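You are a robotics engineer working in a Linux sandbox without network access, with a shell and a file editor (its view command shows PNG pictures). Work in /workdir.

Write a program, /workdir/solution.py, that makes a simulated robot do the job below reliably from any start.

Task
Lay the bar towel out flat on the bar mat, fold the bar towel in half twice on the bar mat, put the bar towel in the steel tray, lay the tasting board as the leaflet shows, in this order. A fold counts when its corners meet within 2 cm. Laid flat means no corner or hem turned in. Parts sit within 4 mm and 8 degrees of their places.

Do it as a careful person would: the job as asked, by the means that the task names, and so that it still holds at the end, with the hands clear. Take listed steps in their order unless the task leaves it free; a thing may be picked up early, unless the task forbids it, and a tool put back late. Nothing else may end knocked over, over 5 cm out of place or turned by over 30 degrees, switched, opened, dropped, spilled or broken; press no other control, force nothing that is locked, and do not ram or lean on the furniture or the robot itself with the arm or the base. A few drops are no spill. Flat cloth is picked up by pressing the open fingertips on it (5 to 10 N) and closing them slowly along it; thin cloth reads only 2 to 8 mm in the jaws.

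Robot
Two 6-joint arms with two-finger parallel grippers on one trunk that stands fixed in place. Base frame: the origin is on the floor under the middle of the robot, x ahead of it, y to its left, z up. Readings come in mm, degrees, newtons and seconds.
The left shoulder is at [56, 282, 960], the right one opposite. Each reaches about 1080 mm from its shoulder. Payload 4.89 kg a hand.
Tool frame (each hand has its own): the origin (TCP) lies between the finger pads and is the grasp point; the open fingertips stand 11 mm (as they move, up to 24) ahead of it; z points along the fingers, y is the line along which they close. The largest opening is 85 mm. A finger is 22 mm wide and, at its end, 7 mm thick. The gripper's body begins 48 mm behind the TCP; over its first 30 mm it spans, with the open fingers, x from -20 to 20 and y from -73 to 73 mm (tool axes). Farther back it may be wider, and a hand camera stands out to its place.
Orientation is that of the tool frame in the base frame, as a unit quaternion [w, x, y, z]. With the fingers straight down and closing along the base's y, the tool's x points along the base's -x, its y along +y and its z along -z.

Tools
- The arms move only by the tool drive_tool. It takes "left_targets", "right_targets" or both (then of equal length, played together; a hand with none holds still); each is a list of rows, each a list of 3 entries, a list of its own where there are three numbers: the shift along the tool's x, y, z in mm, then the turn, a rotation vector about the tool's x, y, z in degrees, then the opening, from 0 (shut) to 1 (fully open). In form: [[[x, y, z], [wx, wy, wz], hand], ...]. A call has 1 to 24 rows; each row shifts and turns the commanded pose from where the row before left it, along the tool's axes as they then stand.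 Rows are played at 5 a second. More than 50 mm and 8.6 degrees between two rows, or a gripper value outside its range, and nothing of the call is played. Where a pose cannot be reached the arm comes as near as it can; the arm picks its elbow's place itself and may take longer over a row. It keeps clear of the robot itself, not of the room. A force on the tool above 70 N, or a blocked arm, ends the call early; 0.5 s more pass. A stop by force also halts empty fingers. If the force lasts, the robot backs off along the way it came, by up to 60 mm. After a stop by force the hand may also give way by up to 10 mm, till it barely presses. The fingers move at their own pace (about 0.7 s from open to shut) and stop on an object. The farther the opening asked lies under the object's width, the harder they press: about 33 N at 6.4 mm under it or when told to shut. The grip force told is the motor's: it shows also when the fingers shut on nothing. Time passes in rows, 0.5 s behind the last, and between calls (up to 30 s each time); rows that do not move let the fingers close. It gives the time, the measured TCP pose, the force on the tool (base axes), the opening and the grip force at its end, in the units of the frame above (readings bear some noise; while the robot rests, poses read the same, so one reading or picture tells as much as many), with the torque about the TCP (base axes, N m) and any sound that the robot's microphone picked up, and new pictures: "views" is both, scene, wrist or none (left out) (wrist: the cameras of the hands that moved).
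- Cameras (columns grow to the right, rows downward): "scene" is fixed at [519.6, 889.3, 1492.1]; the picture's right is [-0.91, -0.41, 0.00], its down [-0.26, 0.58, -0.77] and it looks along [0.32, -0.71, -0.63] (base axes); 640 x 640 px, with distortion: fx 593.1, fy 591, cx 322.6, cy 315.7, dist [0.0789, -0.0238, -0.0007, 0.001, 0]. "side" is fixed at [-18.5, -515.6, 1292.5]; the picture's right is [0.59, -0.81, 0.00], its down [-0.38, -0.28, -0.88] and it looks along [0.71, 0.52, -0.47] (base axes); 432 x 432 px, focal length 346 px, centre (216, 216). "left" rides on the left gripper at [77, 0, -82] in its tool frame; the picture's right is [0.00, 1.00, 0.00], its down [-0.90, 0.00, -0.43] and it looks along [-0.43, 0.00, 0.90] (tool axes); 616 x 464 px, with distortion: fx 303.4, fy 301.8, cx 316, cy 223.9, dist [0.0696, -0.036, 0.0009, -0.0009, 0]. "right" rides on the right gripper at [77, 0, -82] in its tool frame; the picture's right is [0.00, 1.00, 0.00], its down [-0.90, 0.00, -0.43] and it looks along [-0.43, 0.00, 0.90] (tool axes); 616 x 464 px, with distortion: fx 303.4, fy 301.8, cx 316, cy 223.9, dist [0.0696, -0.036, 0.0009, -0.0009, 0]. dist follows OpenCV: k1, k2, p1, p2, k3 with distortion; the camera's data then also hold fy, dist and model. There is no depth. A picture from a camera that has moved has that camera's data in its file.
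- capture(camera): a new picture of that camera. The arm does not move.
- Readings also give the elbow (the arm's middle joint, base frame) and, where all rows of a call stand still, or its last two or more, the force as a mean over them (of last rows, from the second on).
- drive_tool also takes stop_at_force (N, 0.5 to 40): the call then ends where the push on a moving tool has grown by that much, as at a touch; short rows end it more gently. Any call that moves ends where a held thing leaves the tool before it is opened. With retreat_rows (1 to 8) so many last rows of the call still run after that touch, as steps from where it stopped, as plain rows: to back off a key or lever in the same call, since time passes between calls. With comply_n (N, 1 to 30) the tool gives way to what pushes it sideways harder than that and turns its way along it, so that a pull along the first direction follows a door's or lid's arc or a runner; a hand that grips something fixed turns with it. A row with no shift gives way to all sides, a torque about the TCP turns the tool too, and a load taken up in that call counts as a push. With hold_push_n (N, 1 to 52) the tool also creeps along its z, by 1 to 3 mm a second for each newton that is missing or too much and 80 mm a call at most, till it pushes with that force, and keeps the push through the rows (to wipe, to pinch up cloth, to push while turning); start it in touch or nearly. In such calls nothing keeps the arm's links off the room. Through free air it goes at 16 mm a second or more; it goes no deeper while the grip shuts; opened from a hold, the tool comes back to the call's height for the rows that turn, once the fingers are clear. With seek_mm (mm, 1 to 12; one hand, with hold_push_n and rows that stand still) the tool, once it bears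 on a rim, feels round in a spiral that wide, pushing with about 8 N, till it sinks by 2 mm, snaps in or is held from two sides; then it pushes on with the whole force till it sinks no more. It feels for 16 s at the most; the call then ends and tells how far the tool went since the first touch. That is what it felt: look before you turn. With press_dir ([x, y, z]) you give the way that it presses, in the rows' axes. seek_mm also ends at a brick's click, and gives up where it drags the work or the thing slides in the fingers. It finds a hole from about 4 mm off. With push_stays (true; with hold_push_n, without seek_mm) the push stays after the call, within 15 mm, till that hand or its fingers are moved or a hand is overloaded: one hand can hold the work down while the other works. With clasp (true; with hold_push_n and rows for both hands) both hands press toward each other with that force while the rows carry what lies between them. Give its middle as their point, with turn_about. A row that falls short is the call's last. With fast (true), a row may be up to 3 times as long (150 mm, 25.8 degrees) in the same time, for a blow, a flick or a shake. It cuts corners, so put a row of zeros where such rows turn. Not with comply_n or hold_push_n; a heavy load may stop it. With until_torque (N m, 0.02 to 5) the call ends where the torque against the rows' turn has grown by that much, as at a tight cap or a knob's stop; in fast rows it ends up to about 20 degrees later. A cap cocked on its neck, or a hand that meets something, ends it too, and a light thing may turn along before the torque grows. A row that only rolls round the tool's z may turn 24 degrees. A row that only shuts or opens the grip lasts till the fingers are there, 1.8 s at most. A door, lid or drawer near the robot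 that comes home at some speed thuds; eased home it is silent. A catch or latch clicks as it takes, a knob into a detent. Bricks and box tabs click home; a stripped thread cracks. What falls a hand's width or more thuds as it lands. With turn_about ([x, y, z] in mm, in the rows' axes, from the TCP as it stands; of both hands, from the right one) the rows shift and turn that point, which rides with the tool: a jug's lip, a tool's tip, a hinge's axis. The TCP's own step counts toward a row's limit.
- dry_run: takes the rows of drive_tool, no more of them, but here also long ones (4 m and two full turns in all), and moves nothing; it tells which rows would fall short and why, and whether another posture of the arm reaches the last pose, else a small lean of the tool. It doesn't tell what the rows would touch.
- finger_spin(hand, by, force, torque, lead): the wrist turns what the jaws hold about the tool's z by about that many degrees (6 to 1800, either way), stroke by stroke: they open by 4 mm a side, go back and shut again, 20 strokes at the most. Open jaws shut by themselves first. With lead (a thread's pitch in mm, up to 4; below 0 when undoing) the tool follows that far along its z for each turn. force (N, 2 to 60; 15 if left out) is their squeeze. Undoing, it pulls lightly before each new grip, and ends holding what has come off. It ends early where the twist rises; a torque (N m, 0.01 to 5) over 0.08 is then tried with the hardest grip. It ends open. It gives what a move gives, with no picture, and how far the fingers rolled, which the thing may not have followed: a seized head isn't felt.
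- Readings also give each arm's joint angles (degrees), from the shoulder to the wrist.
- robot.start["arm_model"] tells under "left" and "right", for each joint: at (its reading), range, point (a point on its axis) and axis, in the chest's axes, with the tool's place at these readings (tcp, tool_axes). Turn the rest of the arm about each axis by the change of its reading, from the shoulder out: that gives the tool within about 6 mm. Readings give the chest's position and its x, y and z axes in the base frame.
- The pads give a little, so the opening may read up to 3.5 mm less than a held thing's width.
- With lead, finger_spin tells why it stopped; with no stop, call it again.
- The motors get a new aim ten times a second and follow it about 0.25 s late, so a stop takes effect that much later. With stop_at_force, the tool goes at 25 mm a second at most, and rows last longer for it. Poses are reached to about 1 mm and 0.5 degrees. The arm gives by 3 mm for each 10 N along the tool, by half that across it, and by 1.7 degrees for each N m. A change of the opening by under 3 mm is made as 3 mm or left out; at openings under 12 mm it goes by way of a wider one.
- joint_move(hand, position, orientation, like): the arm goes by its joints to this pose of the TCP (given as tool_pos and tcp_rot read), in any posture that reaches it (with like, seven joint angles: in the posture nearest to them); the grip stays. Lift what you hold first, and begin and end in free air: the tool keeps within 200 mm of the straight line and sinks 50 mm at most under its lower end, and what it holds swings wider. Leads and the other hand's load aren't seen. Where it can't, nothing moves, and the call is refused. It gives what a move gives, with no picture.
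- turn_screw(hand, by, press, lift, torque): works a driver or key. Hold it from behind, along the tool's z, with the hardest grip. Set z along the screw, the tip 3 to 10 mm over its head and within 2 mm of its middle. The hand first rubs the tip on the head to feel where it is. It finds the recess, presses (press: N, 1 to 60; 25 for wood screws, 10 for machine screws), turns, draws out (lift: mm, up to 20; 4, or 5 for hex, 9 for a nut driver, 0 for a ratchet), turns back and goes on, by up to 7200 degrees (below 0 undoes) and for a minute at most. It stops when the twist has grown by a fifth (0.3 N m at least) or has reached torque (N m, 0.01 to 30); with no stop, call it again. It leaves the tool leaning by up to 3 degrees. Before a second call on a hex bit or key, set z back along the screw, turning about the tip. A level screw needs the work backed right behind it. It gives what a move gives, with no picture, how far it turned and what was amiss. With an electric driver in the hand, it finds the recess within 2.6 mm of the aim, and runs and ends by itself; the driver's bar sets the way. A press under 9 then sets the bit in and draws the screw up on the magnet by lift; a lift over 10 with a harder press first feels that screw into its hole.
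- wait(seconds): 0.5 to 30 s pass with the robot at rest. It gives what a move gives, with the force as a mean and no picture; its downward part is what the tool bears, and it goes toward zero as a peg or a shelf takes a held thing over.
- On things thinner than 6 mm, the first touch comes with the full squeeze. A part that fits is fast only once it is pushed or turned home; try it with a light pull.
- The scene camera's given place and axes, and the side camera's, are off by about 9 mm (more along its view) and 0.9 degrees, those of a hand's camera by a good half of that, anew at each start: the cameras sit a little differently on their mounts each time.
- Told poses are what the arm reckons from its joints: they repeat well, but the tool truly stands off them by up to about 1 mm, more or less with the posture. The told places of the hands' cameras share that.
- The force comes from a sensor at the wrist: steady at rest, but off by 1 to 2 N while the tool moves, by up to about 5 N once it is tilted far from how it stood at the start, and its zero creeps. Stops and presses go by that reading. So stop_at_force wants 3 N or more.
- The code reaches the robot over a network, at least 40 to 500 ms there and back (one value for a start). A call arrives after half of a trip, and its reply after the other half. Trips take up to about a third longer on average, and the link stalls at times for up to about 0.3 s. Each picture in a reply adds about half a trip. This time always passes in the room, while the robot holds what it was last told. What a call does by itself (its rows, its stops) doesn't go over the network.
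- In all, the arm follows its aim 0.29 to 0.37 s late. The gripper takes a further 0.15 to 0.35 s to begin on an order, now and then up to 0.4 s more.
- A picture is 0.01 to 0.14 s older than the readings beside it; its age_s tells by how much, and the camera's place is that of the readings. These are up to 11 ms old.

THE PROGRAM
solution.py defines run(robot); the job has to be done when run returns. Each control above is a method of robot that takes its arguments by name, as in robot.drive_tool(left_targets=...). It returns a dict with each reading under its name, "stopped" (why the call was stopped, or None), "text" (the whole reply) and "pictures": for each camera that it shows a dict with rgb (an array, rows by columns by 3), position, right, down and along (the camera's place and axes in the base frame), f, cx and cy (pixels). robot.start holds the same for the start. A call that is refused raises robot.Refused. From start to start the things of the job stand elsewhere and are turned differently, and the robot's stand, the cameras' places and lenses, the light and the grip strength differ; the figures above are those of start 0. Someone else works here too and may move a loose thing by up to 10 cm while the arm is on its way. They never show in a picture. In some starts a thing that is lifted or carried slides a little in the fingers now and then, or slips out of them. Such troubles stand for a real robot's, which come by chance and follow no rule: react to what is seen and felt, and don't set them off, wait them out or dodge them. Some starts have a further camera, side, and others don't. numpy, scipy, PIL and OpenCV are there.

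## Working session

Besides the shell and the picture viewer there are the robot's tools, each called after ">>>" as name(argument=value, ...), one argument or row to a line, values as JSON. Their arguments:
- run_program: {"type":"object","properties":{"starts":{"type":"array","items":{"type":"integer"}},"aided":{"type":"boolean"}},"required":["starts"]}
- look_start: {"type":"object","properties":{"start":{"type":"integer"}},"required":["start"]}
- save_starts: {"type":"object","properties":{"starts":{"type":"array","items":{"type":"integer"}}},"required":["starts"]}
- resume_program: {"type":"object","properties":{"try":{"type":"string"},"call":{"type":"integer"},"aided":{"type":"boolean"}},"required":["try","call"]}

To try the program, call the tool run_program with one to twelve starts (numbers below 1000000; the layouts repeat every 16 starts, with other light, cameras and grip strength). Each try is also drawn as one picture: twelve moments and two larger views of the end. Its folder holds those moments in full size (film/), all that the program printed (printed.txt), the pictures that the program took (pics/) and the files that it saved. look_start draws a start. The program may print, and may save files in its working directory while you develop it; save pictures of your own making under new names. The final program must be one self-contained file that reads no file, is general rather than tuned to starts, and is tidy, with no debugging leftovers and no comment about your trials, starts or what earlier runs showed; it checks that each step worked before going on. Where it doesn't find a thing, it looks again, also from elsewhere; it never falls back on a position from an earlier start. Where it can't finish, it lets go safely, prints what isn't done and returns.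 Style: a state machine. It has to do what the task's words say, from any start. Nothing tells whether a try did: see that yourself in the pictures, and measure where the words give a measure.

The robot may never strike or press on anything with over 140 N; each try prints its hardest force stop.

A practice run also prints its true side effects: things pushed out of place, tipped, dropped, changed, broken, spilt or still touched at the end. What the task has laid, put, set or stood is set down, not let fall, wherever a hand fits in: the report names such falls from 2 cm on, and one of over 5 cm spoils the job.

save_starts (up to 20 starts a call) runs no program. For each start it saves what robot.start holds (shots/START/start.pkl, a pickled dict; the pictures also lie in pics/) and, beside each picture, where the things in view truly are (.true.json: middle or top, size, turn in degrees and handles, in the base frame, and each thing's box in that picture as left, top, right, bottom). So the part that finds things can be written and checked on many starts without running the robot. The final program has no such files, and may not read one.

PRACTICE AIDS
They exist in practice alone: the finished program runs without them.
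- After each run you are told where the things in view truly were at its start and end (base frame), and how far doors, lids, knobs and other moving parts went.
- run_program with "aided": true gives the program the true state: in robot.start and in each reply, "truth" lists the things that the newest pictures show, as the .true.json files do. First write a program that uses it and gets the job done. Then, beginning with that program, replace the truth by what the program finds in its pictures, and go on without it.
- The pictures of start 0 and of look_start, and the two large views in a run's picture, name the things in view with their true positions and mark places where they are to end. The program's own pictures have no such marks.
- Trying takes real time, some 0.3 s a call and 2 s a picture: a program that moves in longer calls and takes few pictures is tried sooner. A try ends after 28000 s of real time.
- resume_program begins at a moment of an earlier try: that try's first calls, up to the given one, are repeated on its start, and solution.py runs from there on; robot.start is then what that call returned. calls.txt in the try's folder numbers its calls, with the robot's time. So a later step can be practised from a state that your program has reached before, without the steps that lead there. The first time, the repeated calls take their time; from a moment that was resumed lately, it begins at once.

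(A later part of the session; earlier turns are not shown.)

View /workdir/view/m.png

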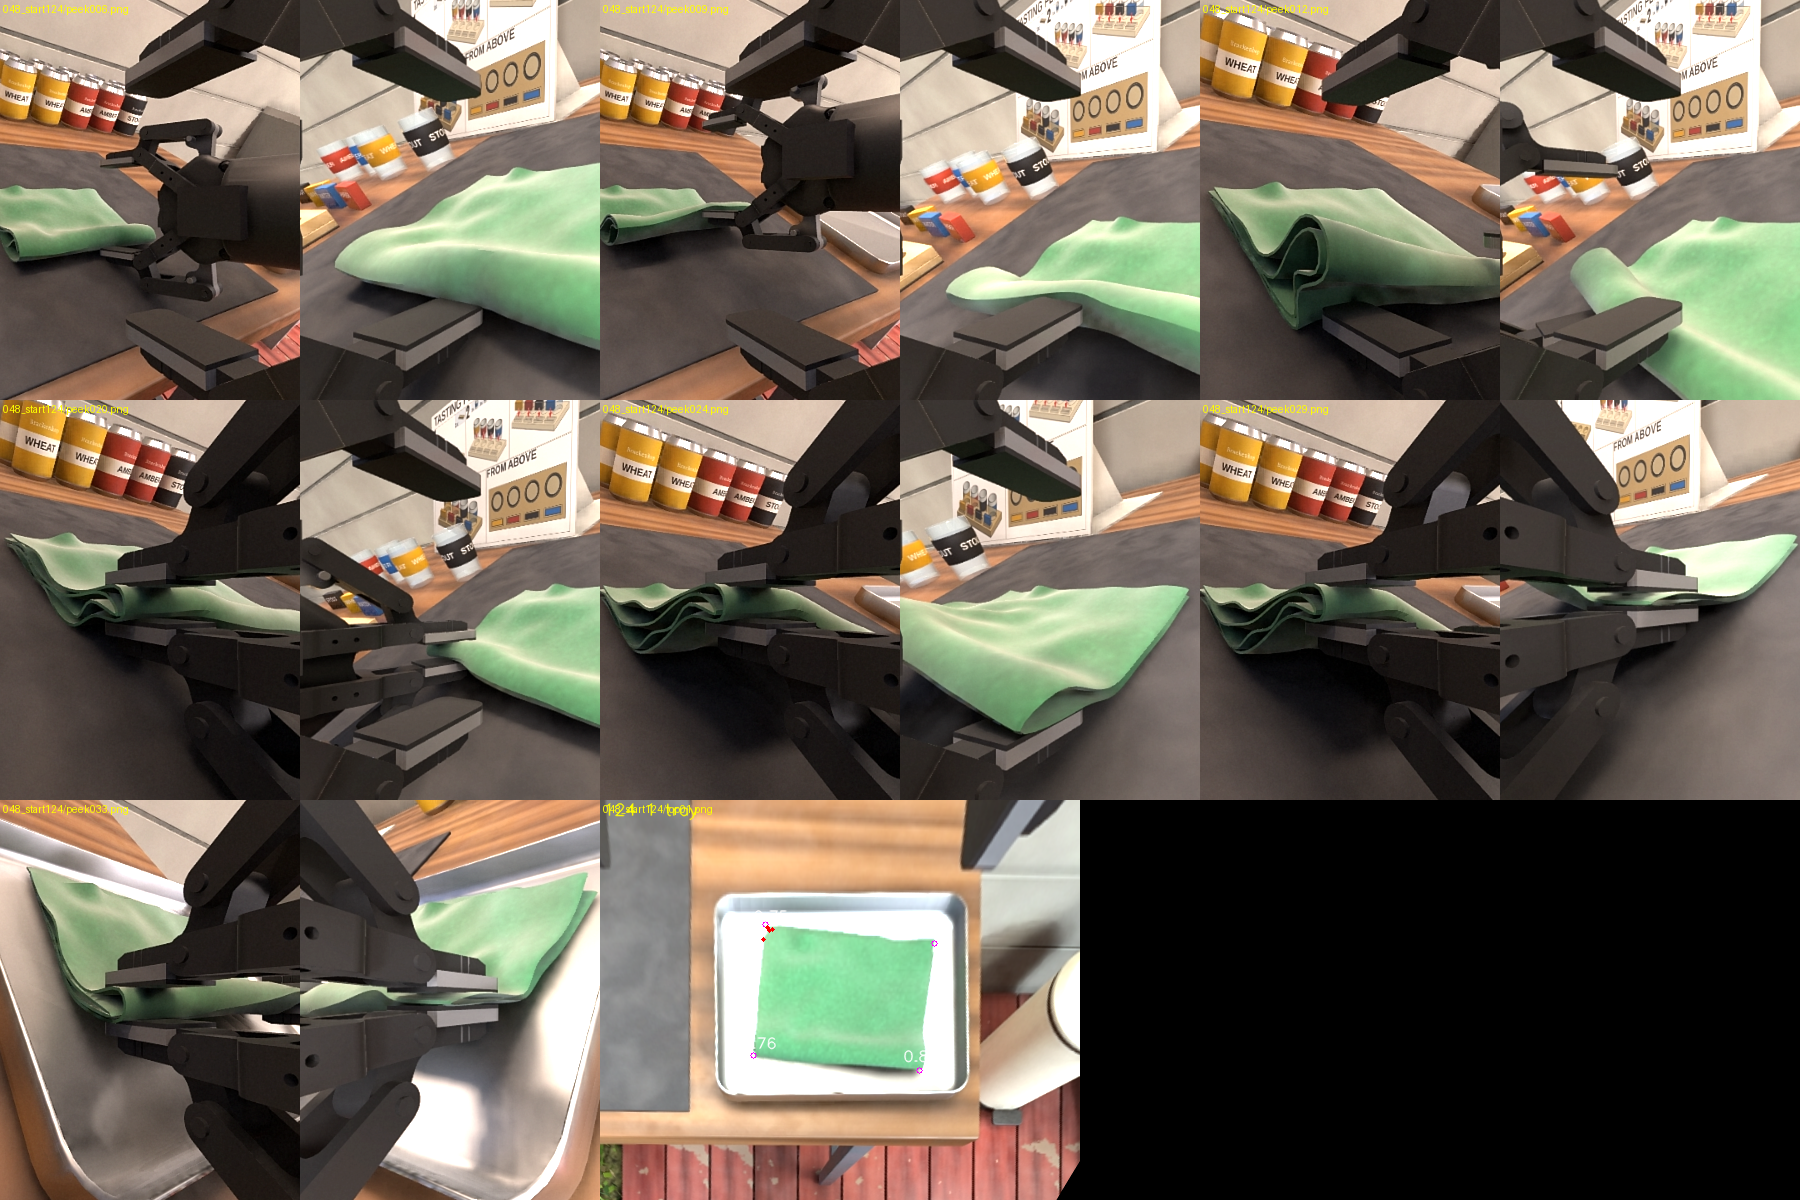

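```bash
cd /workdir; wc -l src/*.py dev/*.py; cat solution.py
```

```text
   116 src/a_geometry.py
   199 src/b_camera.py
   166 src/c_arms.py
    98 src/d_towel_sight.py
    57 src/e_survey.py
   149 src/f_towel_work.py
   205 src/g_flatten.py
   179 src/h_fold.py
   185 src/i_things.py
   369 src/j_board.py
    99 src/k_job.py
     3 src/z_dev.py
    94 dev/base.py
    48 dev/bdata.py
    21 dev/bsum.py
     2 dev/build.py
    17 dev/data.py
    95 dev/ex.py
     4 dev/fake.py
    17 dev/finds.py
    12 dev/folds.py
    45 dev/full.py
   100 dev/harness.py
  1825 dev/main.py
    22 dev/mont.py
    14 dev/pick.py
    14 dev/stages.py
    19 dev/sum.py
     8 dev/t_cal.py
    11 dev/t_col.py
    15 dev/t_pair.py
    21 dev/t_plan.py
    20 dev/t_tow.py
    34 dev/vis.py
    25 dev/xlay.py
  4308 total
import sys
sys.path.insert(0,'/workdir/dev')
from harness import *
def run(robot):
    spy,arms,mat=resumed(robot,'/workdir/runs/045_start124/cal.pkl')
    w=Folding(arms,mat); w.table_edge=-210.
    pk=peeker(spy); sn=snapper(spy,w)
    def peek(t=None): pk(); log('  ',spy.n,rel(spy),arms.opening('left'),arms.opening('right'))
    main.snapshot=peek
    box=sn('fold2'); log(rel(spy))
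    def gather(fold):
        lo=fold.but(-14,up=7.5,tilt=58,span=30,splay=(0,14))
        log('clear',arms.clearance({'right':w.poses(lo.but(40,up=60))['right'],'left':w.poses(fold.but(40,up=40,tilt=58))['left']}))
        w.one('right',w.lower_tip(lo.but(-10,up=60),80),w.lower_tip(lo.but(up=13),80,step=15),To())
        down=(-arms.axes('right')[2]).tolist()
        w.one('right',To(rows=5),To(by=(24,0,0),step=4),hold_push_n=2,press_dir=down); peek()
        w.one('right',To(by=(6,0,8),step=4),To(by=(6,0,12),step=6),To(by=(5,0,14),step=6)); peek()
        return True
    w.gather_fold=gather
    log(w.stow(box,Box(vec(725,-375),0,vec(184,234),744))); sn('tray',True); log(rel(spy))
```

```bash
cd /workdir; cat src/h_fold.py
```

```text
# ---------------------------------------------------------------- folding the towel

HALVED, QUARTERED = vec(TOWEL_SIZE[1], TOWEL_SIZE[0] / 2), TOWEL_SIZE[::-1] / 2
OVERHANG = 13.0         # so much of the doubled towel is laid over the table's edge, to be taken by its faces


def facing(box, angle):
    """The same box, with the side that is nearest to a heading as its first."""
    quarters = round(wrap(angle - box.angle) / 90)
    return Box(box.middle, wrap(box.angle + 90 * quarters), box.size[::-1] if quarters % 2 else box.size, box.z)


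def neatly_folded(towel, size, angle):
    """The towel's rectangle, if it has about this size and no layer stands out beyond it; or None."""
    if not towel.found:
        return None
    box, share = fit_box(towel.outline)
    box = facing(box, angle)
    extent = np.ptp(box.local(towel.outline), axis=0)
    gaps = [np.linalg.norm(towel.outline - corner, axis=1).min() for corner in box.corners()]
    note('NEAT?', box.middle, round(box.angle, 1), box.size, round(share * 100), extent, np.round(gaps))
    snapshot(towel)
    return box if share > 0.75 and (box.size > size - 14).all() and (extent < size + 16).all() else None


class Folding(Flattening):
    table_edge = None       # how far ahead of the mat's middle the table begins (below zero)

    def feel_table_edge(self):
        arms, mat = self.arms, self.mat
        for back in (70, 140):
            start = over_mat(mat, -mat.size[0] / 2 - back, 60, 0)
            arms.move({"left": [To(start + (0, 0, 90), hand_axes(mat.angle), 0), To(start + (0, 0, 10))],
                       "right": To(over_mat(mat, -200, -330, 300), hand_axes(mat.angle))})
            free = arms.move({"left": To(start - (0, 0, 16), step=5)}, stop_at_force=5)
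            if free and not arms.move({"left": To(by=vec(mat.axes[0] * (back - 5), 0), step=4)}, stop_at_force=5):
                self.table_edge = mat.local(arms.tip("left"))[0] + FINGER_WIDTH / 2
                arms.move({"left": [To(by=vec(-mat.axes[0] * 15, 0)), To(by=(0, 0, 120))]})
                return
            self.rise(["left"])
        raise Trouble("the table's edge was not felt")

    def fold_first(self, box):
        """Lift the towel along its middle line, so that both halves hang, and lay it down doubled."""
        mat, edge = self.mat, self.table_edge
        box = facing(box, wrap(box.angle + (0 if box.size[0] > box.size[1] else 90) - 45, 180) + 45)
        stance = self.eased(Stance(box.middle, box.angle, box.size[1] - PAR['in1'], flip=(0, 180)), 170)
        if not stance or not self.pinch(stance, PAR['gap1']):
            self.let_go()
            return False
        hang = box.size[0] / 2 - PAR['pleat']
        end = Stance(mat.world((edge - PAR['oh'] + box.size[1] / 2, -80)), mat.angle + 90, stance.span,
                     tilt=30, flip=stance.flip)
        lifted, start = stance.but(up=hang + 20), end.but(hang + 85, up=hang + 20, tilt=0)
        laid = self.carry(self.at(lifted, step=20), *(self.near(lifted.blend(start, k / 3), step=30) for k in (1, 2, 3)),
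                          To(rows=3), self.near(end.but(hang + 70, up=hang - 5, tilt=5), step=12),
                          self.near(end.but(hang + 15, up=hang - 22, tilt=15), step=15),
                          self.near(end.but(hang / 2, up=hang / 2), step=15), self.near(end.but(up=14), step=15))
        self.let_go() if laid else self.put_down()
        return laid

    def take_faces(self, held):
        """Bring the lower fingers up under the overhanging end and shut the grips on it. True if both hold."""
        def lower_tip(ahead, up, gap, **pace):
            forward, upward = toward(held.tilt - 90), toward(held.tilt)
            shift = vec(ahead, up) + upward * gap / 2 + forward * tip_retreat(gap)
            return self.at(held.but(shift[0], up=held.up + shift[1]), gap=gap, **pace)

        self.flip, face = held.flip, -PAR['adv'] - 2
        self.both(lower_tip(-50, 110, 64), lower_tip(face - 35, -42, 64), To(), lower_tip(face, -42, 64, step=12), To())
        snapshot(None)
        self.both(lower_tip(face, -26, 64, step=8), lower_tip(face - PAR['ret'], 0, 64, step=8), To())
        snapshot(None)
        self.both(lower_tip(0, 0, 64, step=6), To())
        snapshot(None)
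        self.both(lower_tip(0, 0, 40, rows=3), lower_tip(0, 0, 14, rows=3), To(), lower_tip(0, 0, 7))
        ok = self.clamp(lift=0)
        snapshot(None)
        if ok:
            return True
        self.both(To(gap=50, by=(0, 0, 20), rows=3), To(rows=2), To(by=vec(-45 * self.mat.axes[0], 0), step=15), To(by=(0, 0, 150)))
        return False

    def fold_second(self, box):
        """Take both layers by their faces at the overhanging end, lay them on the far end and brush them down."""
        mat = self.mat
        box = Box(box.world((box.size[0] / 2 - TOWEL_SIZE[1] / 2, 0)), box.angle, vec(TOWEL_SIZE[1], box.size[1]))
        near = box.world((-box.size[0] / 2, 0))
        depth = self.table_edge + PAR['adv'] - mat.local(near)[0]
        note('depth', depth)
        held = Stance(near, box.angle, box.size[1] - PAR['inf'], PAR['upf'], (7, 7), PAR['tiltf']).but(depth)
        if not self.take_faces(held):
            return False
        reach = box.size[0] / 2 - depth
        middle = held.but(reach, span=held.span - 2)
        arc = [middle.but(-reach * math.cos(a) + PAR['over'] * a / math.pi, up=8 + PAR['upl'] * a / math.pi + 0.85 * reach * math.sin(a),
                          tilt=np.interp(a, (0, math.pi / 2, math.pi), (held.tilt, 10, -PAR['phi'])))
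               for a in np.radians(np.arange(22.5, 181, 22.5))]
        laid = self.carry(*(self.near(stance, step=15) for stance in arc), To())
        note('laid', self.arms.tip('left'))
        snapshot(None)
        end = arc[-1].but(tilt=0)
        self.both(To(gap=20, rows=2), To(rows=2), self.near(end.but(12, up=PAR['brush'] + 2), gap=30, rows=4),
                  self.near(end.but(55, up=PAR['brush']), step=10), To(by=(0, 0, 70)))
        return laid

    def lower_tip(self, stance, gap, **pace):
        """Waypoints that put the pads' ends of the lower, open fingers where the stance has the shut fingertips."""
        shift = toward(stance.tilt) * gap / 2 + toward(stance.tilt - 90) * tip_retreat(gap)
        return self.at(stance.but(shift[0], up=stance.up + shift[1]), gap=gap, **pace)

    def gather_fold(self, fold):
        """Raise the middle of the fold with the right hand: its inner fingertip pins, the outer one pushes up a loop."""
        gap = PAR['D'] + 12
        start = fold.but(PAR['D'] - gap / 2, span=PAR['mid'], tilt=PAR['ts'][0], splay=(0, PAR['sp']))
        end = start.but((gap - 18) / 2, tilt=PAR['ts'][1])
        if not self.one("right", self.at(start.but(up=60), gap=gap), To(), self.at(start.but(up=9), step=25)):
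            return False
        self.one("right", To(rows=4), To(axes=self.poses(end)["right"][1], gap=18, by=vec(end.middle - start.middle, 0), rows=6),
                 hold_push_n=PAR['fs'])
        return self.clamp(["right"]) and self.one("right", self.at(end.but(PAR['fwd'], up=PAR['lift']), step=12))

    def take_under(self, hand, held, slide):
        """Slide a lower finger under the raised fold, then outward along it, and shut that grip. True if it holds."""
        beside = held.but(span=held.span - 2 * slide)
        ready = beside.but(-PAR['deep'] - 25)
        ok = (self.one(hand, self.lower_tip(ready.but(-20, up=70), 80), self.lower_tip(ready, 80, step=20), To(),
                         self.lower_tip(beside, 80, step=10), self.lower_tip(held, 80, step=10), To()))
        snapshot(None)
        return (ok and self.one(hand, self.lower_tip(held, 50, rows=3), self.lower_tip(held, 14, rows=4), To())
                and self.clamp([hand], lift=0))

    def take_fold(self, box):
        """Take all layers by their faces at the closed near end; gives the stance, or None."""
        fold = Stance(box.world((-box.size[0] / 2, 0)), box.angle, box.size[1] - PAR['ins'], splay=(7, 7))
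        held = fold.but(PAR['deep'], up=9, tilt=PAR['tilt4'])
        self.flip = held.flip
        self.one("left", self.at(held.but(-110, up=120, span=held.span + 60)))
        if not (self.gather_fold(fold) and self.take_under("left", held, 0)):
            return None
        self.one("right", To(by=vec(-50 * toward(held.angle), 0), step=12))
        snapshot(None)
        self.both({"left": self.at(held.but(PAR['fwd2'], up=PAR['lift2']), step=10)["left"],
                   "right": self.at(held.but(-80, up=130, tilt=30, span=held.span + 30))["right"]})
        return held if self.take_under("right", held, PAR['slide']) else None

    def find_tray(self):
        """The inside of the steel tray beside the mat."""
        mat = self.mat
        area = Box(mat.world((-40, -mat.size[1] / 2 - 160)), mat.angle, vec(300, 240), mat.z - MAT_THICKNESS)
        for spot in ((-30, 0), (40, -70), (-90, 50)):
            matcher = Matcher(self.views_of("right", area.world(spot)), "steel")
            place, score = matcher.search(TRAY, area, 8, np.arange(-42, 43, 6))
            note('tray', place.round(1).tolist(), round(score * 100))
            if score > LIKELY:
                return Box(place[:2], place[3], TRAY_SIZE - 6, mat.z)
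        raise Trouble("the steel tray was not found")

    def stow(self, box, tray):
        """Take the folded towel by its closed end and draw it over the far rim into the tray."""
        held = self.take_fold(box)
        snapshot(None)
        if not held:
            self.let_go()
            return False
        floor, hang = tray.z - self.mat.z, box.size[0] - PAR['deep']
        end = Stance(tray.world((box.size[0] / 2 - hang + 6, 0)), tray.angle, held.span - 1, floor + 9, (10, 5), PAR['tilt5'])
        rim = end.but(tray.size[0] / 2 - tray.local(end.middle)[0], splay=(22, 4), tilt=50)
        laid = self.carry(self.at(held.but(20, up=45, span=end.span), step=12), self.at(held.but(65, up=hang + 50, tilt=45, span=end.span), step=15),
                          self.near(rim.but(45, up=floor + hang + 50), step=30), To(rows=2),
                          self.near(rim.but(40, up=floor + hang + 20), step=15),
                          self.near(rim.but(-5, up=floor + hang - 16), step=12),
                          self.near(end.but(28, up=floor + 28), step=15), self.near(end, step=10))
        snapshot(None)
        self.both(To(gap=26, rows=3), To(rows=3), To(by=vec(-tray.axes[0] * 25, 25), step=8))
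        self.rise()
        return laid
```

```bash
cd /workdir; cat src/f_towel_work.py
```

```text
# ---------------------------------------------------------------- cloth in two hands

PAR = dict(brush=16, over=0, phi=22, inset=24, gap1=27, in1=40, pleat=12, inf=40, upf=5, adv=0, ret=5, oh=24, upl=6, tiltf=72, ins=44, ts=(6, 9), fs=6,
           D=24, deep=30, tilt4=58, slide=30, fwd=8, lift=36, tilt5=38, mid=24, sp=10, fwd2=12, lift2=48)
ROOM = 12.0             # the least room between the two arms


@dataclass
class Stance:
    """Both hands side by side, closing along the heading `angle`.

    `up` is the fingertips' height over the mat. The hands lean apart by `splay` and point ahead by `tilt`.
    Their cameras are on the outer sides, unless they are turned inward by a `flip` of 180.
    """
    middle: np.ndarray
    angle: float
    span: float
    up: float = 0.0
    splay: tuple = (4.0, 4.0)
    tilt: float = 0.0
    flip: tuple = (0, 0)

    def but(self, ahead=0.0, **changes):
        changed = replace(self, **changes)
        return replace(changed, middle=changed.middle + ahead * toward(changed.angle))

    def blend(self, other, share):
        return Stance(*(np.add(np.multiply(a, 1 - share), np.multiply(b, share))
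                        for a, b in zip(vars(self).values(), vars(other).values())))


class Hands:
    """Both hands at work on cloth."""

    def __init__(self, arms, mat):
        self.arms, self.mat = arms, mat
        self.flip = (0, 0)

    def poses(self, stance):
        line = toward(stance.angle + 90)
        return {hand: (vec(stance.middle + SIDE[hand] * line * stance.span / 2, self.mat.z + stance.up),
                       turn(vec(-line, 0), stance.tilt)
                       @ hand_axes(stance.angle + SIDE[hand] * (flip - 90), lean, stance.angle - SIDE[hand] * 90))
                for hand, lean, flip in zip(HANDS, stance.splay, stance.flip)}

    def fits(self, stance):
        poses = self.poses(stance)
        yaws = (stance.angle + SIDE[hand] * (flip - 90) for hand, flip in zip(HANDS, stance.flip))
        rolls = (yaw + wrap(self.arms.roll(hand, *poses[hand]) - yaw) for hand, yaw in zip(HANDS, yaws))
        return max(map(abs, rolls)) < 170 and self.arms.clearance(poses) > ROOM

    def eased(self, stance, rise=0):
        """The stance with the least further lean at which it fits, or None.

        With a `rise` it keeps its tilt and also fits that much higher.
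        """
        changes = itertools.product((0, 6, 12, 18, 24, -10, -16, -22, -30), repeat=2)
        changes = itertools.product(changes, (0,) if rise else (0, 10, 20, 30, 40, 50, -10, -20))
        for splay, tilt in sorted(changes, key=lambda change: length(vec(change[0], 0.8 * change[1]))):
            tried = stance.but(splay=tuple(np.add(stance.splay, splay)), tilt=stance.tilt + tilt)
            if self.fits(tried) and (not rise or self.fits(tried.but(up=tried.up + rise))):
                return tried
        return None

    def at(self, stance, **pace):
        return {hand: To(tip, axes, **pace) for hand, (tip, axes) in self.poses(stance).items()}

    def near(self, stance, **pace):
        return self.at(self.eased(stance) or stance, **pace)

    def both(self, *stations, hands=HANDS, **options):
        """Move both hands through stations, each one waypoint for both or one for each."""
        return self.arms.move({hand: [station if isinstance(station, To) else station[hand] for station in stations]
                               for hand in hands}, **options)

    def one(self, hand, *stations, **options):
        return self.both(*stations, hands=[hand], **options)

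    def carry(self, *stations):
        """True if the hands arrive and both still hold cloth."""
        return self.both(*stations) and all(self.arms.holds(hand) for hand in HANDS)

    def rise(self, hands=HANDS):
        for _ in range(2):
            if self.arms.move({hand: [To(by=(0, 0, 20), rows=2), To(by=(0, 0, 80))] for hand in hands}):
                return

    def clamp(self, hands=HANDS, lift=2):
        """Ease off the mat and shut the grips by stages, so that they follow the cloth as it gives. True if all hold."""
        arms = self.arms
        arms.move({hand: [To(by=(0, 0, lift)), To(gap=7), To(gap=3.5), To(gap=0), To(rows=2)] for hand in hands})
        for _ in range(3):
            weak = [hand for hand in hands if arms.reply[hand + "_grip_force"] < 18 or arms.opening(hand) > 7]
            note('grip', *[arms.reply[hand + "_grip_force"] for hand in hands])
            if not weak:
                break
            arms.move({hand: [To(by=(0, 0, lift), gap=3.5), To(rows=2), To(gap=0), To(rows=2)] for hand in weak})
        return all(arms.holds(hand) for hand in hands)

    def pinch(self, stance, gap):
        """Press the open fingertips on the cloth and pinch up a pleat in each hand. True if both have one."""
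        self.flip = stance.flip
        if not self.both(self.at(stance.but(up=80), gap=gap), To(), self.at(stance.but(up=6), step=25)):
            return False
        self.both(To(rows=3), To(gap=14, rows=5), hold_push_n=6)
        return self.clamp()

    def let_go(self, hands=HANDS):
        arms = self.arms
        arms.move({hand: [To(gap=22, by=(0, 0, 2), rows=2), To(rows=3), To(by=-35 * arms.axes(hand)[:, 2], rows=4),
                          To(by=(0, 0, 70))] for hand in hands})

    def put_down(self):
        """After a slip: lower whatever the hands still hold to the mat, and let go."""
        arms, mat = self.arms, self.mat
        holding = [hand for hand in HANDS if arms.holds(hand)]
        if len(holding) == 2:
            span = min(length(arms.tip("left") - arms.tip("right")), 300)
            self.both(self.near(Stance(mat.world((-50, 0)), mat.angle, span, 10, flip=self.flip), step=30))
        elif holding:
            hand, other = holding[0], OTHER[holding[0]]
            arms.move({other: [To(by=(0, 0, 60)), To(over_mat(mat, -160, SIDE[other] * 330, 330), hand_axes(mat.angle))]})
            up = max(arms.tip(hand)[2] - mat.z, 120)
            arms.move({hand: [To(over_mat(mat, -30, -SIDE[hand] * 40, up), hand_axes(mat.angle)),
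                              To(over_mat(mat, -30, SIDE[hand] * 130, 10), step=30)]})
        self.let_go(holding or HANDS)

    def park(self, hand):
        self.arms.move({hand: To(over_mat(self.mat, -200, SIDE[hand] * 330, 330), hand_axes(self.mat.angle))})

    def see(self, up=1):
        """The towel on and around the mat, from both hands held high."""
        views = self.arms.look({hand: (over_mat(self.mat, -80, SIDE[hand] * 140, 370), hand_axes(self.mat.angle))
                                for hand in HANDS})
        return Towel(views, self.mat.middle, (300, 520), self.mat.z + up)

    def views_of(self, hand, middle):
        """Views of a place from two sides with one hand, the other one out of the way."""
        arms, mat, views = self.arms, self.mat, []
        self.park(OTHER[hand])
        for aside in (60, -60):
            tip = vec(middle + (-130, aside), mat.z + 230)
            views += arms.look({hand: (tip, arms.leaning(hand, tip, least=12))})
        return views

    def see_closely(self, hand, middle, up=0):
        return Towel(self.views_of(hand, middle), middle, 260, self.mat.z + up)
```

```bash
cd /workdir; cat src/a_geometry.py src/c_arms.py
```

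```text
"""Lay a bar towel flat, fold it twice, put it in the tray, then lay the tasting board.

Everything is found with the two hand cameras. Lengths are mm, angles degrees, forces N.
"""
import itertools
import math
from collections import Counter
from dataclasses import dataclass, replace
from enum import Enum
from functools import cached_property

import cv2
import numpy as np
from scipy.ndimage import gaussian_filter1d, map_coordinates
from scipy.optimize import least_squares
from scipy.spatial.transform import Rotation

HANDS = ("left", "right")
SIDE = {"left": 1, "right": -1}
OTHER = {"left": "right", "right": "left"}


class Trouble(Exception):
    """A step cannot be finished."""


# ---------------------------------------------------------------- geometry

def vec(*parts):
    return np.hstack(parts).astype(float)


def length(v):
    return float(np.linalg.norm(v))


def unit(v):
    return np.asarray(v, float) / max(length(v), 1e-9)


def heading(v):
    return math.degrees(math.atan2(v[1], v[0]))


def toward(angle):
    return vec(math.cos(math.radians(angle)), math.sin(math.radians(angle)))


def left_of(v):
    return vec(-v[1], v[0])


def wrap(angle, period=360):
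    return (angle + period / 2) % period - period / 2


def turn(axis, angle):
    return Rotation.from_rotvec(unit(axis) * math.radians(angle)).as_matrix()


def hand_axes(yaw=0.0, lean=0.0, way=None):
    """Tool axes for fingers that point down, leaning toward the heading `way`.

    At yaw 0 they close along the base's y and the camera looks ahead; it also leans that way by default.
    """
    ahead = toward(yaw if way is None else way)
    return turn((ahead[1], -ahead[0], 0), lean) @ turn((0, 0, 1), yaw) @ np.diag([-1.0, 1.0, -1.0])


@dataclass
class Box:
    """A level rectangle: its middle, the heading of its first side, both sides, its height."""
    middle: np.ndarray
    angle: float
    size: np.ndarray
    z: float = 0.0

    @property
    def axes(self):
        return np.array([toward(self.angle), toward(self.angle + 90)])

    def local(self, points):
        return (np.asarray(points)[..., :2] - self.middle) @ self.axes.T

    def world(self, points):
        return self.middle + np.asarray(points, float) @ self.axes

    def corners(self):
        return self.world(np.array([[1, 1], [-1, 1], [-1, -1], [1, -1]]) * self.size / 2)

    def outside(self, points):
        """How far the points lie outside; below zero inside."""
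        return (np.abs(self.local(points)) - self.size / 2).max(-1)


def fit_box(points, tolerance=3.0):
    """The rectangle that most of an outline follows, with the share of the outline that does."""
    centre = np.median(points, axis=0)
    best = (-1, None)
    for angle in np.arange(-45, 45, 1.0):
        box = Box(centre, angle, np.zeros(2))
        local = box.local(points)
        votes, limits = 0, []
        for axis, sign in itertools.product((0, 1), (1, -1)):
            counts = np.bincount(np.maximum(sign * local[:, axis], 0).astype(int), minlength=12)
            counts = gaussian_filter1d(np.r_[0, counts[1:]].astype(float), tolerance / 2, mode="constant")
            votes += counts.max()
            limits.append(sign * (counts.argmax() + 0.5))
        if votes > best[0]:
            high, low = vec(limits[0::2]), vec(limits[1::2])
            best = (votes, vec(box.world((high + low) / 2), angle, high - low))
    fit = least_squares(lambda q: Box(q[:2], q[2], q[3:]).outside(points), best[1],
                        loss="cauchy", f_scale=tolerance / 2)
    return Box(fit.x[:2], fit.x[2], fit.x[3:]), float(np.mean(np.abs(fit.fun) < tolerance))


# ---------------------------------------------------------------- arms

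TIP = 24.0              # the shut fingertips stand this far ahead of the TCP
WIDEST = 85.0
FINGER_WIDTH = 22.0
WRIST = 266.0           # the wrist lies this far behind the fingertips
UPPER_ARM, FOREARM, WRIST_OFFSET, WRIST_LINK = 425.0, 392.0, 134.0, 100.0
WRIST_BEND = 267.0      # the most that the wrist bends up from the forearm, with a margin
ROWS_A_CALL = 24


def tip_retreat(gap):
    """How far the fingertips draw back as the grip opens."""
    return 13 * (gap / WIDEST) ** 2


@dataclass
class To:
    """A waypoint for a hand's fingertips; what is left out stays as it is."""
    tip: np.ndarray = None
    axes: np.ndarray = None
    gap: float = None
    by: tuple = (0, 0, 0)
    rows: int = 1
    step: float = 45.0


class Arms:
    def __init__(self, robot):
        self.robot = robot
        self.reply = robot.start
        self.gap = {hand: min(robot.start[hand + "_opening"], WIDEST) for hand in HANDS}
        self.mounts = {hand: np.zeros(6) for hand in HANDS}
        self.balance = {hand: 1.0 for hand in HANDS}
        chest, chest_axes = vec(robot.start["chest position"]), np.array(robot.start["chest axes"])
        self.shoulder = {}
        for hand in HANDS:
            joints = chest + np.array(robot.start["arm_model"][hand]["point"]) @ chest_axes
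            self.shoulder[hand] = vec(joints[0, :2], joints[1, 2])

    def axes(self, hand):
        w, x, y, z = self.reply[hand + "_tcp_rot"]
        return Rotation.from_quat([x, y, z, w]).as_matrix()

    def tip(self, hand):
        return vec(self.reply[hand + "_tool_pos"]) + TIP * self.axes(hand)[:, 2]

    def opening(self, hand):
        return self.reply[hand + "_opening"]

    def force(self, hand):
        return vec(self.reply[hand + "_ft_force"])

    def holds(self, hand):
        return self.gap[hand] < self.opening(hand) - 0.6

    def wrist(self, hand, tip, axes):
        """The wrist's place, the axis of its bend, and the level line square to the arm that points inward."""
        place = vec(tip) - WRIST * axes[:, 2]
        span = (place - self.shoulder[hand])[:2]
        skew = math.degrees(math.asin(min(WRIST_OFFSET / length(span), 1)))
        inward = vec(toward(heading(span) + SIDE[hand] * (skew - 90)), 0)
        return place, SIDE[hand] * unit(np.cross(inward, axes[:, 2])), inward

    def roll(self, hand, tip, axes):
        """How far the last joint is turned from the middle of its range."""
        bend = self.wrist(hand, tip, axes)[1] @ axes
        return -heading((-bend[0], bend[1]))

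    def links(self, hand, tip, axes):
        """Balls (middles, radii) that cover the arm and its hand in this pose, or None if it is out of reach."""
        shoulder, up = self.shoulder[hand], vec(0, 0, 1)
        wrist, bend, inward = self.wrist(hand, tip, axes)
        knuckle = wrist - WRIST_LINK * bend
        end = knuckle - WRIST_OFFSET * inward
        distance = length(end - shoulder)
        if distance > UPPER_ARM + FOREARM - 8 or length((wrist - shoulder)[:2]) < 2 * WRIST_OFFSET:
            return None
        along = (distance ** 2 + UPPER_ARM ** 2 - FOREARM ** 2) / (2 * distance)
        line = (end - shoulder) / distance
        elbow = shoulder + along * line + math.sqrt(UPPER_ARM ** 2 - along ** 2) * unit(up - line * line[2])
        outward = SIDE[hand] * np.cross(up, inward)
        forearm = heading(((end - elbow)[2], (end - elbow) @ outward)) % 360
        if forearm + heading((bend @ outward, bend[2])) > WRIST_BEND:
            return None
        palm = vec(tip) - 85 * axes[:, 2]
        parts = [(shoulder + WRIST_OFFSET * inward, elbow + WRIST_OFFSET * inward, 65), (elbow, end, 50),
                 (end, knuckle, 55), (knuckle, wrist, 55), (wrist - 25 * axes[:, 2], palm - 40 * axes[:, 2], 52),
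                 (palm - 45 * axes[:, 1], palm + 45 * axes[:, 1], 28), (palm, vec(tip), 22),
                 (palm - 30 * axes[:, 2], palm - 30 * axes[:, 2] + 80 * axes[:, 0], 32)]
        return (np.vstack([np.linspace(a, b, 8) for a, b, _ in parts]), np.repeat([r for _, _, r in parts], 8))

    def reaches(self, hand, tip, axes):
        return self.links(hand, tip, axes) is not None

    def clearance(self, poses):
        """The room left between the two arms at {hand: (tip, axes)}; far below zero if one is out of reach."""
        left, right = (self.links(hand, *poses.get(hand, (self.tip(hand), self.axes(hand)))) for hand in HANDS)
        if left is None or right is None:
            return -1000.0
        return float((np.linalg.norm(left[0][:, None] - right[0], axis=2) - left[1][:, None] - right[1]).min())

    def leaning(self, hand, tip, yaw=0.0, least=0.0):
        """Axes at this yaw that lean just enough to reach the tip, with both fingertips level; or None."""
        outward = toward(yaw) @ (vec(tip) - self.shoulder[hand])[:2]
        for lean in np.arange(least, 36, 3.0):
            axes = hand_axes(yaw, math.copysign(lean, outward))
            if self.reaches(hand, tip, axes):
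                return axes
        return None

    def rows_for(self, paths):
        """The rows that take each hand through its waypoints, all hands in step, and the TCP's place after each."""
        state = {hand: (self.tip(hand), self.axes(hand), self.gap[hand]) for hand in paths}
        rows, places = {hand: [] for hand in paths}, {hand: [] for hand in paths}
        for waypoints in itertools.zip_longest(*paths.values(), fillvalue=To()):
            count, legs = 1, {}
            for hand, goal in zip(paths, waypoints):
                tip, axes, gap = state[hand]
                state[hand] = ((tip if goal.tip is None else vec(goal.tip)) + goal.by,
                               axes if goal.axes is None else goal.axes, gap if goal.gap is None else goal.gap)
                shift = state[hand][0] - tip - TIP * (state[hand][1] - axes)[:, 2]
                spin = Rotation.from_matrix(axes.T @ state[hand][1]).as_rotvec(degrees=True)
                roll = self.roll(hand, *state[hand][:2]) - self.roll(hand, tip, axes)
                if abs(roll) > 120 and length(spin) > 120 and roll * (axes @ spin)[2] < 0:
                    spin *= 1 - 360 / length(spin)
                legs[hand] = (tip - TIP * axes[:, 2], axes, gap, shift, spin)
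                count = max(count, goal.rows, math.ceil(length(shift) / goal.step), math.ceil(length(spin) / 8.4))
            for (hand, (place, axes, gap, shift, spin)), i in itertools.product(legs.items(), range(count)):
                now = axes @ Rotation.from_rotvec(spin * i / count, degrees=True).as_matrix()
                opening = (gap + (state[hand][2] - gap) * (i + 1) / count) / WIDEST
                rows[hand].append([(shift @ now / count).tolist(), (spin / count).tolist(),
                                   float(np.clip(opening, 0, 1))])
                places[hand].append(place + shift * (i + 1) / count)
        return rows, places

    def move(self, paths, look=False, **options):
        """Play {hand: waypoints}. True unless the move was stopped or fell short."""
        rows, places = self.rows_for({hand: [way] if isinstance(way, To) else way for hand, way in paths.items()})
        total = len(next(iter(rows.values())))
        for first in range(0, total, ROWS_A_CALL):
            last = min(first + ROWS_A_CALL, total)
            part = {hand + "_targets": rows[hand][first:last] for hand in rows}
            self.reply = self.robot.drive_tool(views="wrist" if look and last == total else "none", **part, **options)
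            for hand in rows:
                self.gap[hand] = rows[hand][last - 1][2] * WIDEST
            off = max(length(self.reply[hand + "_tool_pos"] - places[hand][last - 1]) for hand in rows)
            if self.reply["stopped"] or (off > 10 and "hold_push_n" not in options):
                return False
        return True

    def picture(self, hand):
        shown = self.reply.get("pictures") or {}
        return shown[hand] if hand in shown else self.robot.capture(camera=hand)["pictures"][hand]

    def view(self, hand):
        return View(self.picture(hand), self.mounts[hand], self.balance[hand])

    def look(self, poses):
        """Take empty hands to {hand: (tip, axes)}, open them and give their views."""
        for _ in range(3):
            if self.move({hand: [To(tip, axes, WIDEST), To()] for hand, (tip, axes) in poses.items()}, look=True):
                break
        return [self.view(hand) for hand in poses]
```

```bash
cd /workdir; cat src/d_towel_sight.py src/e_survey.py src/k_job.py src/z_dev.py
```

```text
# ---------------------------------------------------------------- seeing the towel

TOWEL_SIZE = vec(337, 256)


@dataclass
class Corner:
    """A point of the towel's outline at which it turns outward."""
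    point: np.ndarray       # where the two sides meet
    tip: np.ndarray         # the nearest point of the cloth
    sides: tuple            # the directions of the two sides, away from it
    index: int              # its place on the outline
    clean: float            # from 0 to 1: how much it looks like a bare, square corner of one layer


class Towel:
    """The towel seen from above: the green that all views agree on."""

    def __init__(self, views, middle, reach, z):
        plans = [Plan(view, middle, reach, z) for view in views]
        self.plan = plans[0]
        greens = [plan.rgb[..., 1] - (plan.rgb[..., 0] + plan.rgb[..., 2]) / 2 for plan in plans]
        agreed, seen = np.ones(self.plan.seen.shape, bool), np.zeros(self.plan.seen.shape, bool)
        for plan, green in zip(plans, greens):
            surely = opened(greenness(blur(plan.rgb, 1.5)) > 0.55, 4)
            level = blur(green * surely, 5) / np.maximum(blur(surely, 5), 1e-3)
            near = cv2.dilate(surely.astype(np.uint8), disc(8)) > 0
            agreed &= (near & (blur(green, 0.7) > 0.45 * level) & (greenness(blur(plan.rgb, 0.7)) > 0.1)) | surely | ~plan.seen
            seen |= plan.seen
        outline = self.plan.outline(opened(agreed & seen, 1))
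        self.found = outline is not None and cv2.contourArea(outline.astype(np.float32)) > 3000
        if not self.found:
            return
        self.mask = cv2.fillPoly(np.zeros(seen.shape, np.uint8), [(outline - self.plan.origin).round().astype(int)], 1)
        self.area = float(self.mask.sum())
        self.middle = self.plan.points[self.mask > 0].mean(0)
        self.whole = not (cv2.dilate(np.pad(self.mask, 1), disc(2)) > 0)[~np.pad(seen, 1)].any()
        self.depth = cv2.distanceTransform(self.mask, cv2.DIST_L2, 5)
        slopes = [np.hypot(*np.gradient(blur(np.log(plan.rgb[..., 1] + 8), 2))) * plan.seen for plan in plans]
        self.creases = np.max(slopes, 0) * (self.depth > 6)
        self.outline = self.resampled(outline)
        self.corners = self.find_corners()

    @staticmethod
    def resampled(outline):
        """The outline, smoothed, with a point every millimetre."""
        ring = gaussian_filter1d(outline, 1.2, axis=0, mode="wrap")
        ring = np.vstack([ring, ring[:1]])
        run = vec(0, np.cumsum(np.linalg.norm(np.diff(ring, axis=0), axis=1)))
        return np.column_stack([np.interp(np.arange(run[-1]), run, ring[:, axis]) for axis in (0, 1)])

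    def find_corners(self):
        ring = self.outline
        before, after = ring - np.roll(ring, 24, 0), np.roll(ring, -24, 0) - ring
        bend = wrap(np.degrees(np.arctan2(after[:, 1], after[:, 0]) - np.arctan2(before[:, 1], before[:, 0])))
        bend = gaussian_filter1d(bend, 2, mode="wrap")
        peaks = (bend > 38) & (bend >= np.max([np.roll(bend, k) for k in range(-22, 23)], 0))
        return [self.corner_at(i) for i in np.flatnonzero(peaks)]

    def corner_at(self, index):
        lines, crooked = [], 0.0
        for way in (1, -1):
            side = self.outline.take(index + way * np.arange(16, 60), 0, mode="wrap")
            direction = np.linalg.svd(side - side.mean(0))[2][0]
            direction *= np.sign(direction @ (side[-1] - side[0]))
            lines.append((side.mean(0), direction))
            crooked = max(crooked, float(np.std((side - side.mean(0)) @ left_of(direction))))
        (a, u), (b, v) = lines
        angle = (heading(v) - heading(u)) % 360
        tip = point = self.outline[index]
        if 45 < angle < 135:
            meeting = a + u * np.linalg.solve(np.column_stack([u, -v]), b - a)[0]
            if length(meeting - tip) < 25:
                point = meeting
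                tip = self.outline[np.linalg.norm(self.outline - point, axis=1).argmin()]
        near = (np.linalg.norm(self.plan.points - tip, axis=2) < 55) & (self.depth > 6)
        creased = np.percentile(self.creases[near], 95) if near.any() else 1.0
        flaws = vec((angle - 90) / 18, crooked / 1.5, length(point - tip) / 9, creased / 0.022)
        return Corner(point, tip, (u, v), index, float(np.exp(-flaws @ flaws / 2)))

    def edge_end(self, corner, way):
        """Where the straight edge ends that leaves a corner counter-clockwise (way 1) or clockwise (-1)."""
        run = self.outline.take(corner.index + way * np.arange(10, TOWEL_SIZE[0] + 30, dtype=int), 0, mode="wrap")
        run = run - corner.point
        count = 30
        while count < len(run) and np.abs(run[10:count] @ left_of(unit(run[count]))).max() < 4 + count / 40:
            count += 1
        end = corner.point + run[count - 1]
        other = min(self.corners, key=lambda other: length(other.tip - end))
        if other is not corner and length(other.tip - end) < 30:
            return other.point, other.clean
        return corner.point + run[max(count - 30, 0)], 0.0

    def inside(self, points):
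        """How far within the outline the points lie."""
        return self.plan.at(self.depth, points)


# ---------------------------------------------------------------- the survey

def over_mat(mat, ahead, left, up):
    return vec(mat.world((ahead, left)), mat.z + up)


def survey(arms):
    """Find the mat, feel its height and set both hand cameras right by its edges."""
    height = arms.shoulder["left"][2]
    mat = None
    for ahead, aside, lean in ((700, 140, 0), (620, 140, 15), (650, 330, 5)):
        views = arms.look({hand: (vec(ahead, SIDE[hand] * aside, height + 140), hand_axes(0, lean)) for hand in HANDS})
        mat = mat_from_pair(views)
        if mat:
            break
    else:
        raise Trouble("the bar mat was not found")

    pictures = [(hand, view.picture) for hand, view in zip(HANDS, views)]
    for ahead, aside, up, yaw, lean in ((-110, 150, 230, 0, 20), (-20, 150, 240, 70, 0), (-20, 150, 220, -70, 0)):
        views = arms.look({hand: (over_mat(mat, ahead, SIDE[hand] * aside, up), hand_axes(mat.angle + yaw, lean))
                           for hand in HANDS})
        pictures += [(hand, view.picture) for hand, view in zip(HANDS, views)]
    arms.mounts, mat, misfit = calibrate(pictures, mat, touched=False)
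    if misfit > 1.0:
        raise Trouble("the pictures of the bar mat do not agree")
    arms.balance = {hand: colour_balance(View(picture, arms.mounts[hand]), mat) for hand, picture in pictures[:2]}

    spots = {hand: over_mat(mat, -90, SIDE[hand] * 110, 0) for hand in HANDS}
    arms.move({hand: [To(spots[hand] + (0, 0, 110), hand_axes(mat.angle), 0), To(spots[hand] + (0, 0, 14))]
               for hand in HANDS})
    for _ in range(4):
        arms.move({hand: To(rows=8) for hand in HANDS}, hold_push_n=5)
        if all(arms.force(hand)[2] > 3.5 for hand in HANDS):
            mat.z = min(arms.tip(hand)[2] for hand in HANDS)
            arms.mounts, mat, _ = calibrate(pictures, mat, touched=True)
            break
    arms.move({hand: To(by=(0, 0, 120)) for hand in HANDS})
    return mat


def mat_from_pair(views):
    """The mat, with its height from the shift between two views; or None."""
    z = views[0].position[2] - 450
    mats = [find_mat(view, z) for view in views]
    if not all(mats):
        return None
    base = (views[0].position - views[1].position)[:2]
    scale = 1 / (1 - (mats[0].middle - mats[1].middle) @ base / (base @ base))
    middle = np.mean([view.position[:2] + (mat.middle - view.position[:2]) * scale
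                      for view, mat in zip(views, mats)], 0)
    if np.abs(mats[0].size / mats[1].size - 1).max() > 0.12 or not 0.6 < scale < 1.5:
        return None
    return Box(middle, (mats[0].angle + mats[1].angle) / 2, (mats[0].size + mats[1].size) / 2 * scale,
               views[0].position[2] - 450 * scale)




# ---------------------------------------------------------------- the job

class State(Enum):
    SURVEY = "find the bar mat"
    FLATTEN = "lay the bar towel flat on the bar mat"
    FIRST_FOLD = "fold the bar towel in half"
    SECOND_FOLD = "fold the bar towel in half again"
    STOW = "put the bar towel in the steel tray"
    LEAFLET = "find the tasting board and read the leaflet"
    GLASSES = "seat the taster glasses"
    BLOCKS = "seat the name blocks"
    DONE = "done"


MOST_VISITS = 8


class Job:
    """The state machine. Each state's method does that step, looks whether it worked and gives the next state."""

    def __init__(self, robot):
        self.arms = Arms(robot)
        self.state = State.SURVEY
        self.visits = Counter()
        self.cloth = self.laying = self.towel = None

    def step(self):
        self.visits[self.state] += 1
        if self.visits[self.state] > MOST_VISITS:
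            raise Trouble(f"too many tries to {self.state.value}")
        self.state = getattr(self, self.state.name.lower())()

    def survey(self):
        mat = survey(self.arms)
        self.cloth, self.laying = Folding(self.arms, mat), Laying(self.arms, mat)
        self.cloth.feel_table_edge()
        return State.FLATTEN

    def flatten(self):
        self.towel = self.cloth.flatten()
        return State.FIRST_FOLD

    def first_fold(self):
        self.cloth.fold_first(self.towel)
        self.towel = neatly_folded(self.cloth.see(), HALVED, self.cloth.mat.angle)
        return State.SECOND_FOLD if self.towel else State.FLATTEN

    def second_fold(self):
        self.cloth.fold_second(self.towel)
        self.towel = neatly_folded(self.cloth.see(10), QUARTERED, self.cloth.mat.angle)
        return State.STOW if self.towel else State.FLATTEN

    def stow(self):
        tray = self.cloth.find_tray()
        self.cloth.stow(self.towel, tray)
        stowed = neatly_folded(self.cloth.see_closely("right", tray.middle, 10), QUARTERED, tray.angle)
        if stowed and tray.outside(stowed.corners()).max() < 0:
            return State.LEAFLET
        self.towel = neatly_folded(self.cloth.see(10), QUARTERED, self.cloth.mat.angle)
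        return State.STOW if self.towel and self.cloth.mat.outside(self.towel.corners()).max() < 0 else State.FLATTEN

    def leaflet(self):
        self.cloth.park("right")
        self.laying.find_board()
        self.laying.read_leaflet()
        return State.GLASSES

    def glasses(self):
        self.laying.lay(GLASSES)
        return State.BLOCKS if self.laying.check_seats(GLASSES) else State.GLASSES

    def blocks(self):
        self.laying.lay(BLOCKS)
        return State.DONE if self.laying.check_seats(BLOCKS) else State.BLOCKS

    def clear_hands(self):
        """Set down whatever a hand still holds, open it and raise it."""
        arms = self.arms
        for hand in HANDS:
            if arms.holds(hand):
                arms.move({hand: To(by=(0, 0, -450), step=5)}, stop_at_force=4)
                arms.move({hand: [To(gap=min(arms.opening(hand) + 15, WIDEST)), To(rows=4)]})
            arms.move({hand: To(by=(0, 0, max(arms.shoulder[hand][2] + 50 - arms.tip(hand)[2], 0)))})


def run(robot):
    job = Job(robot)
    try:
        while job.state is not State.DONE:
            job.step()
        print("The job is done.")
    except (Trouble, robot.Refused) as trouble:
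        steps = list(State)
        print(f"Stopped: {trouble}. Not done:", "; ".join(step.value for step in steps[steps.index(job.state):-1]))
    job.clear_hands()


def note(*a): pass
def snapshot(t): pass
def remedy(w,t): return False
```

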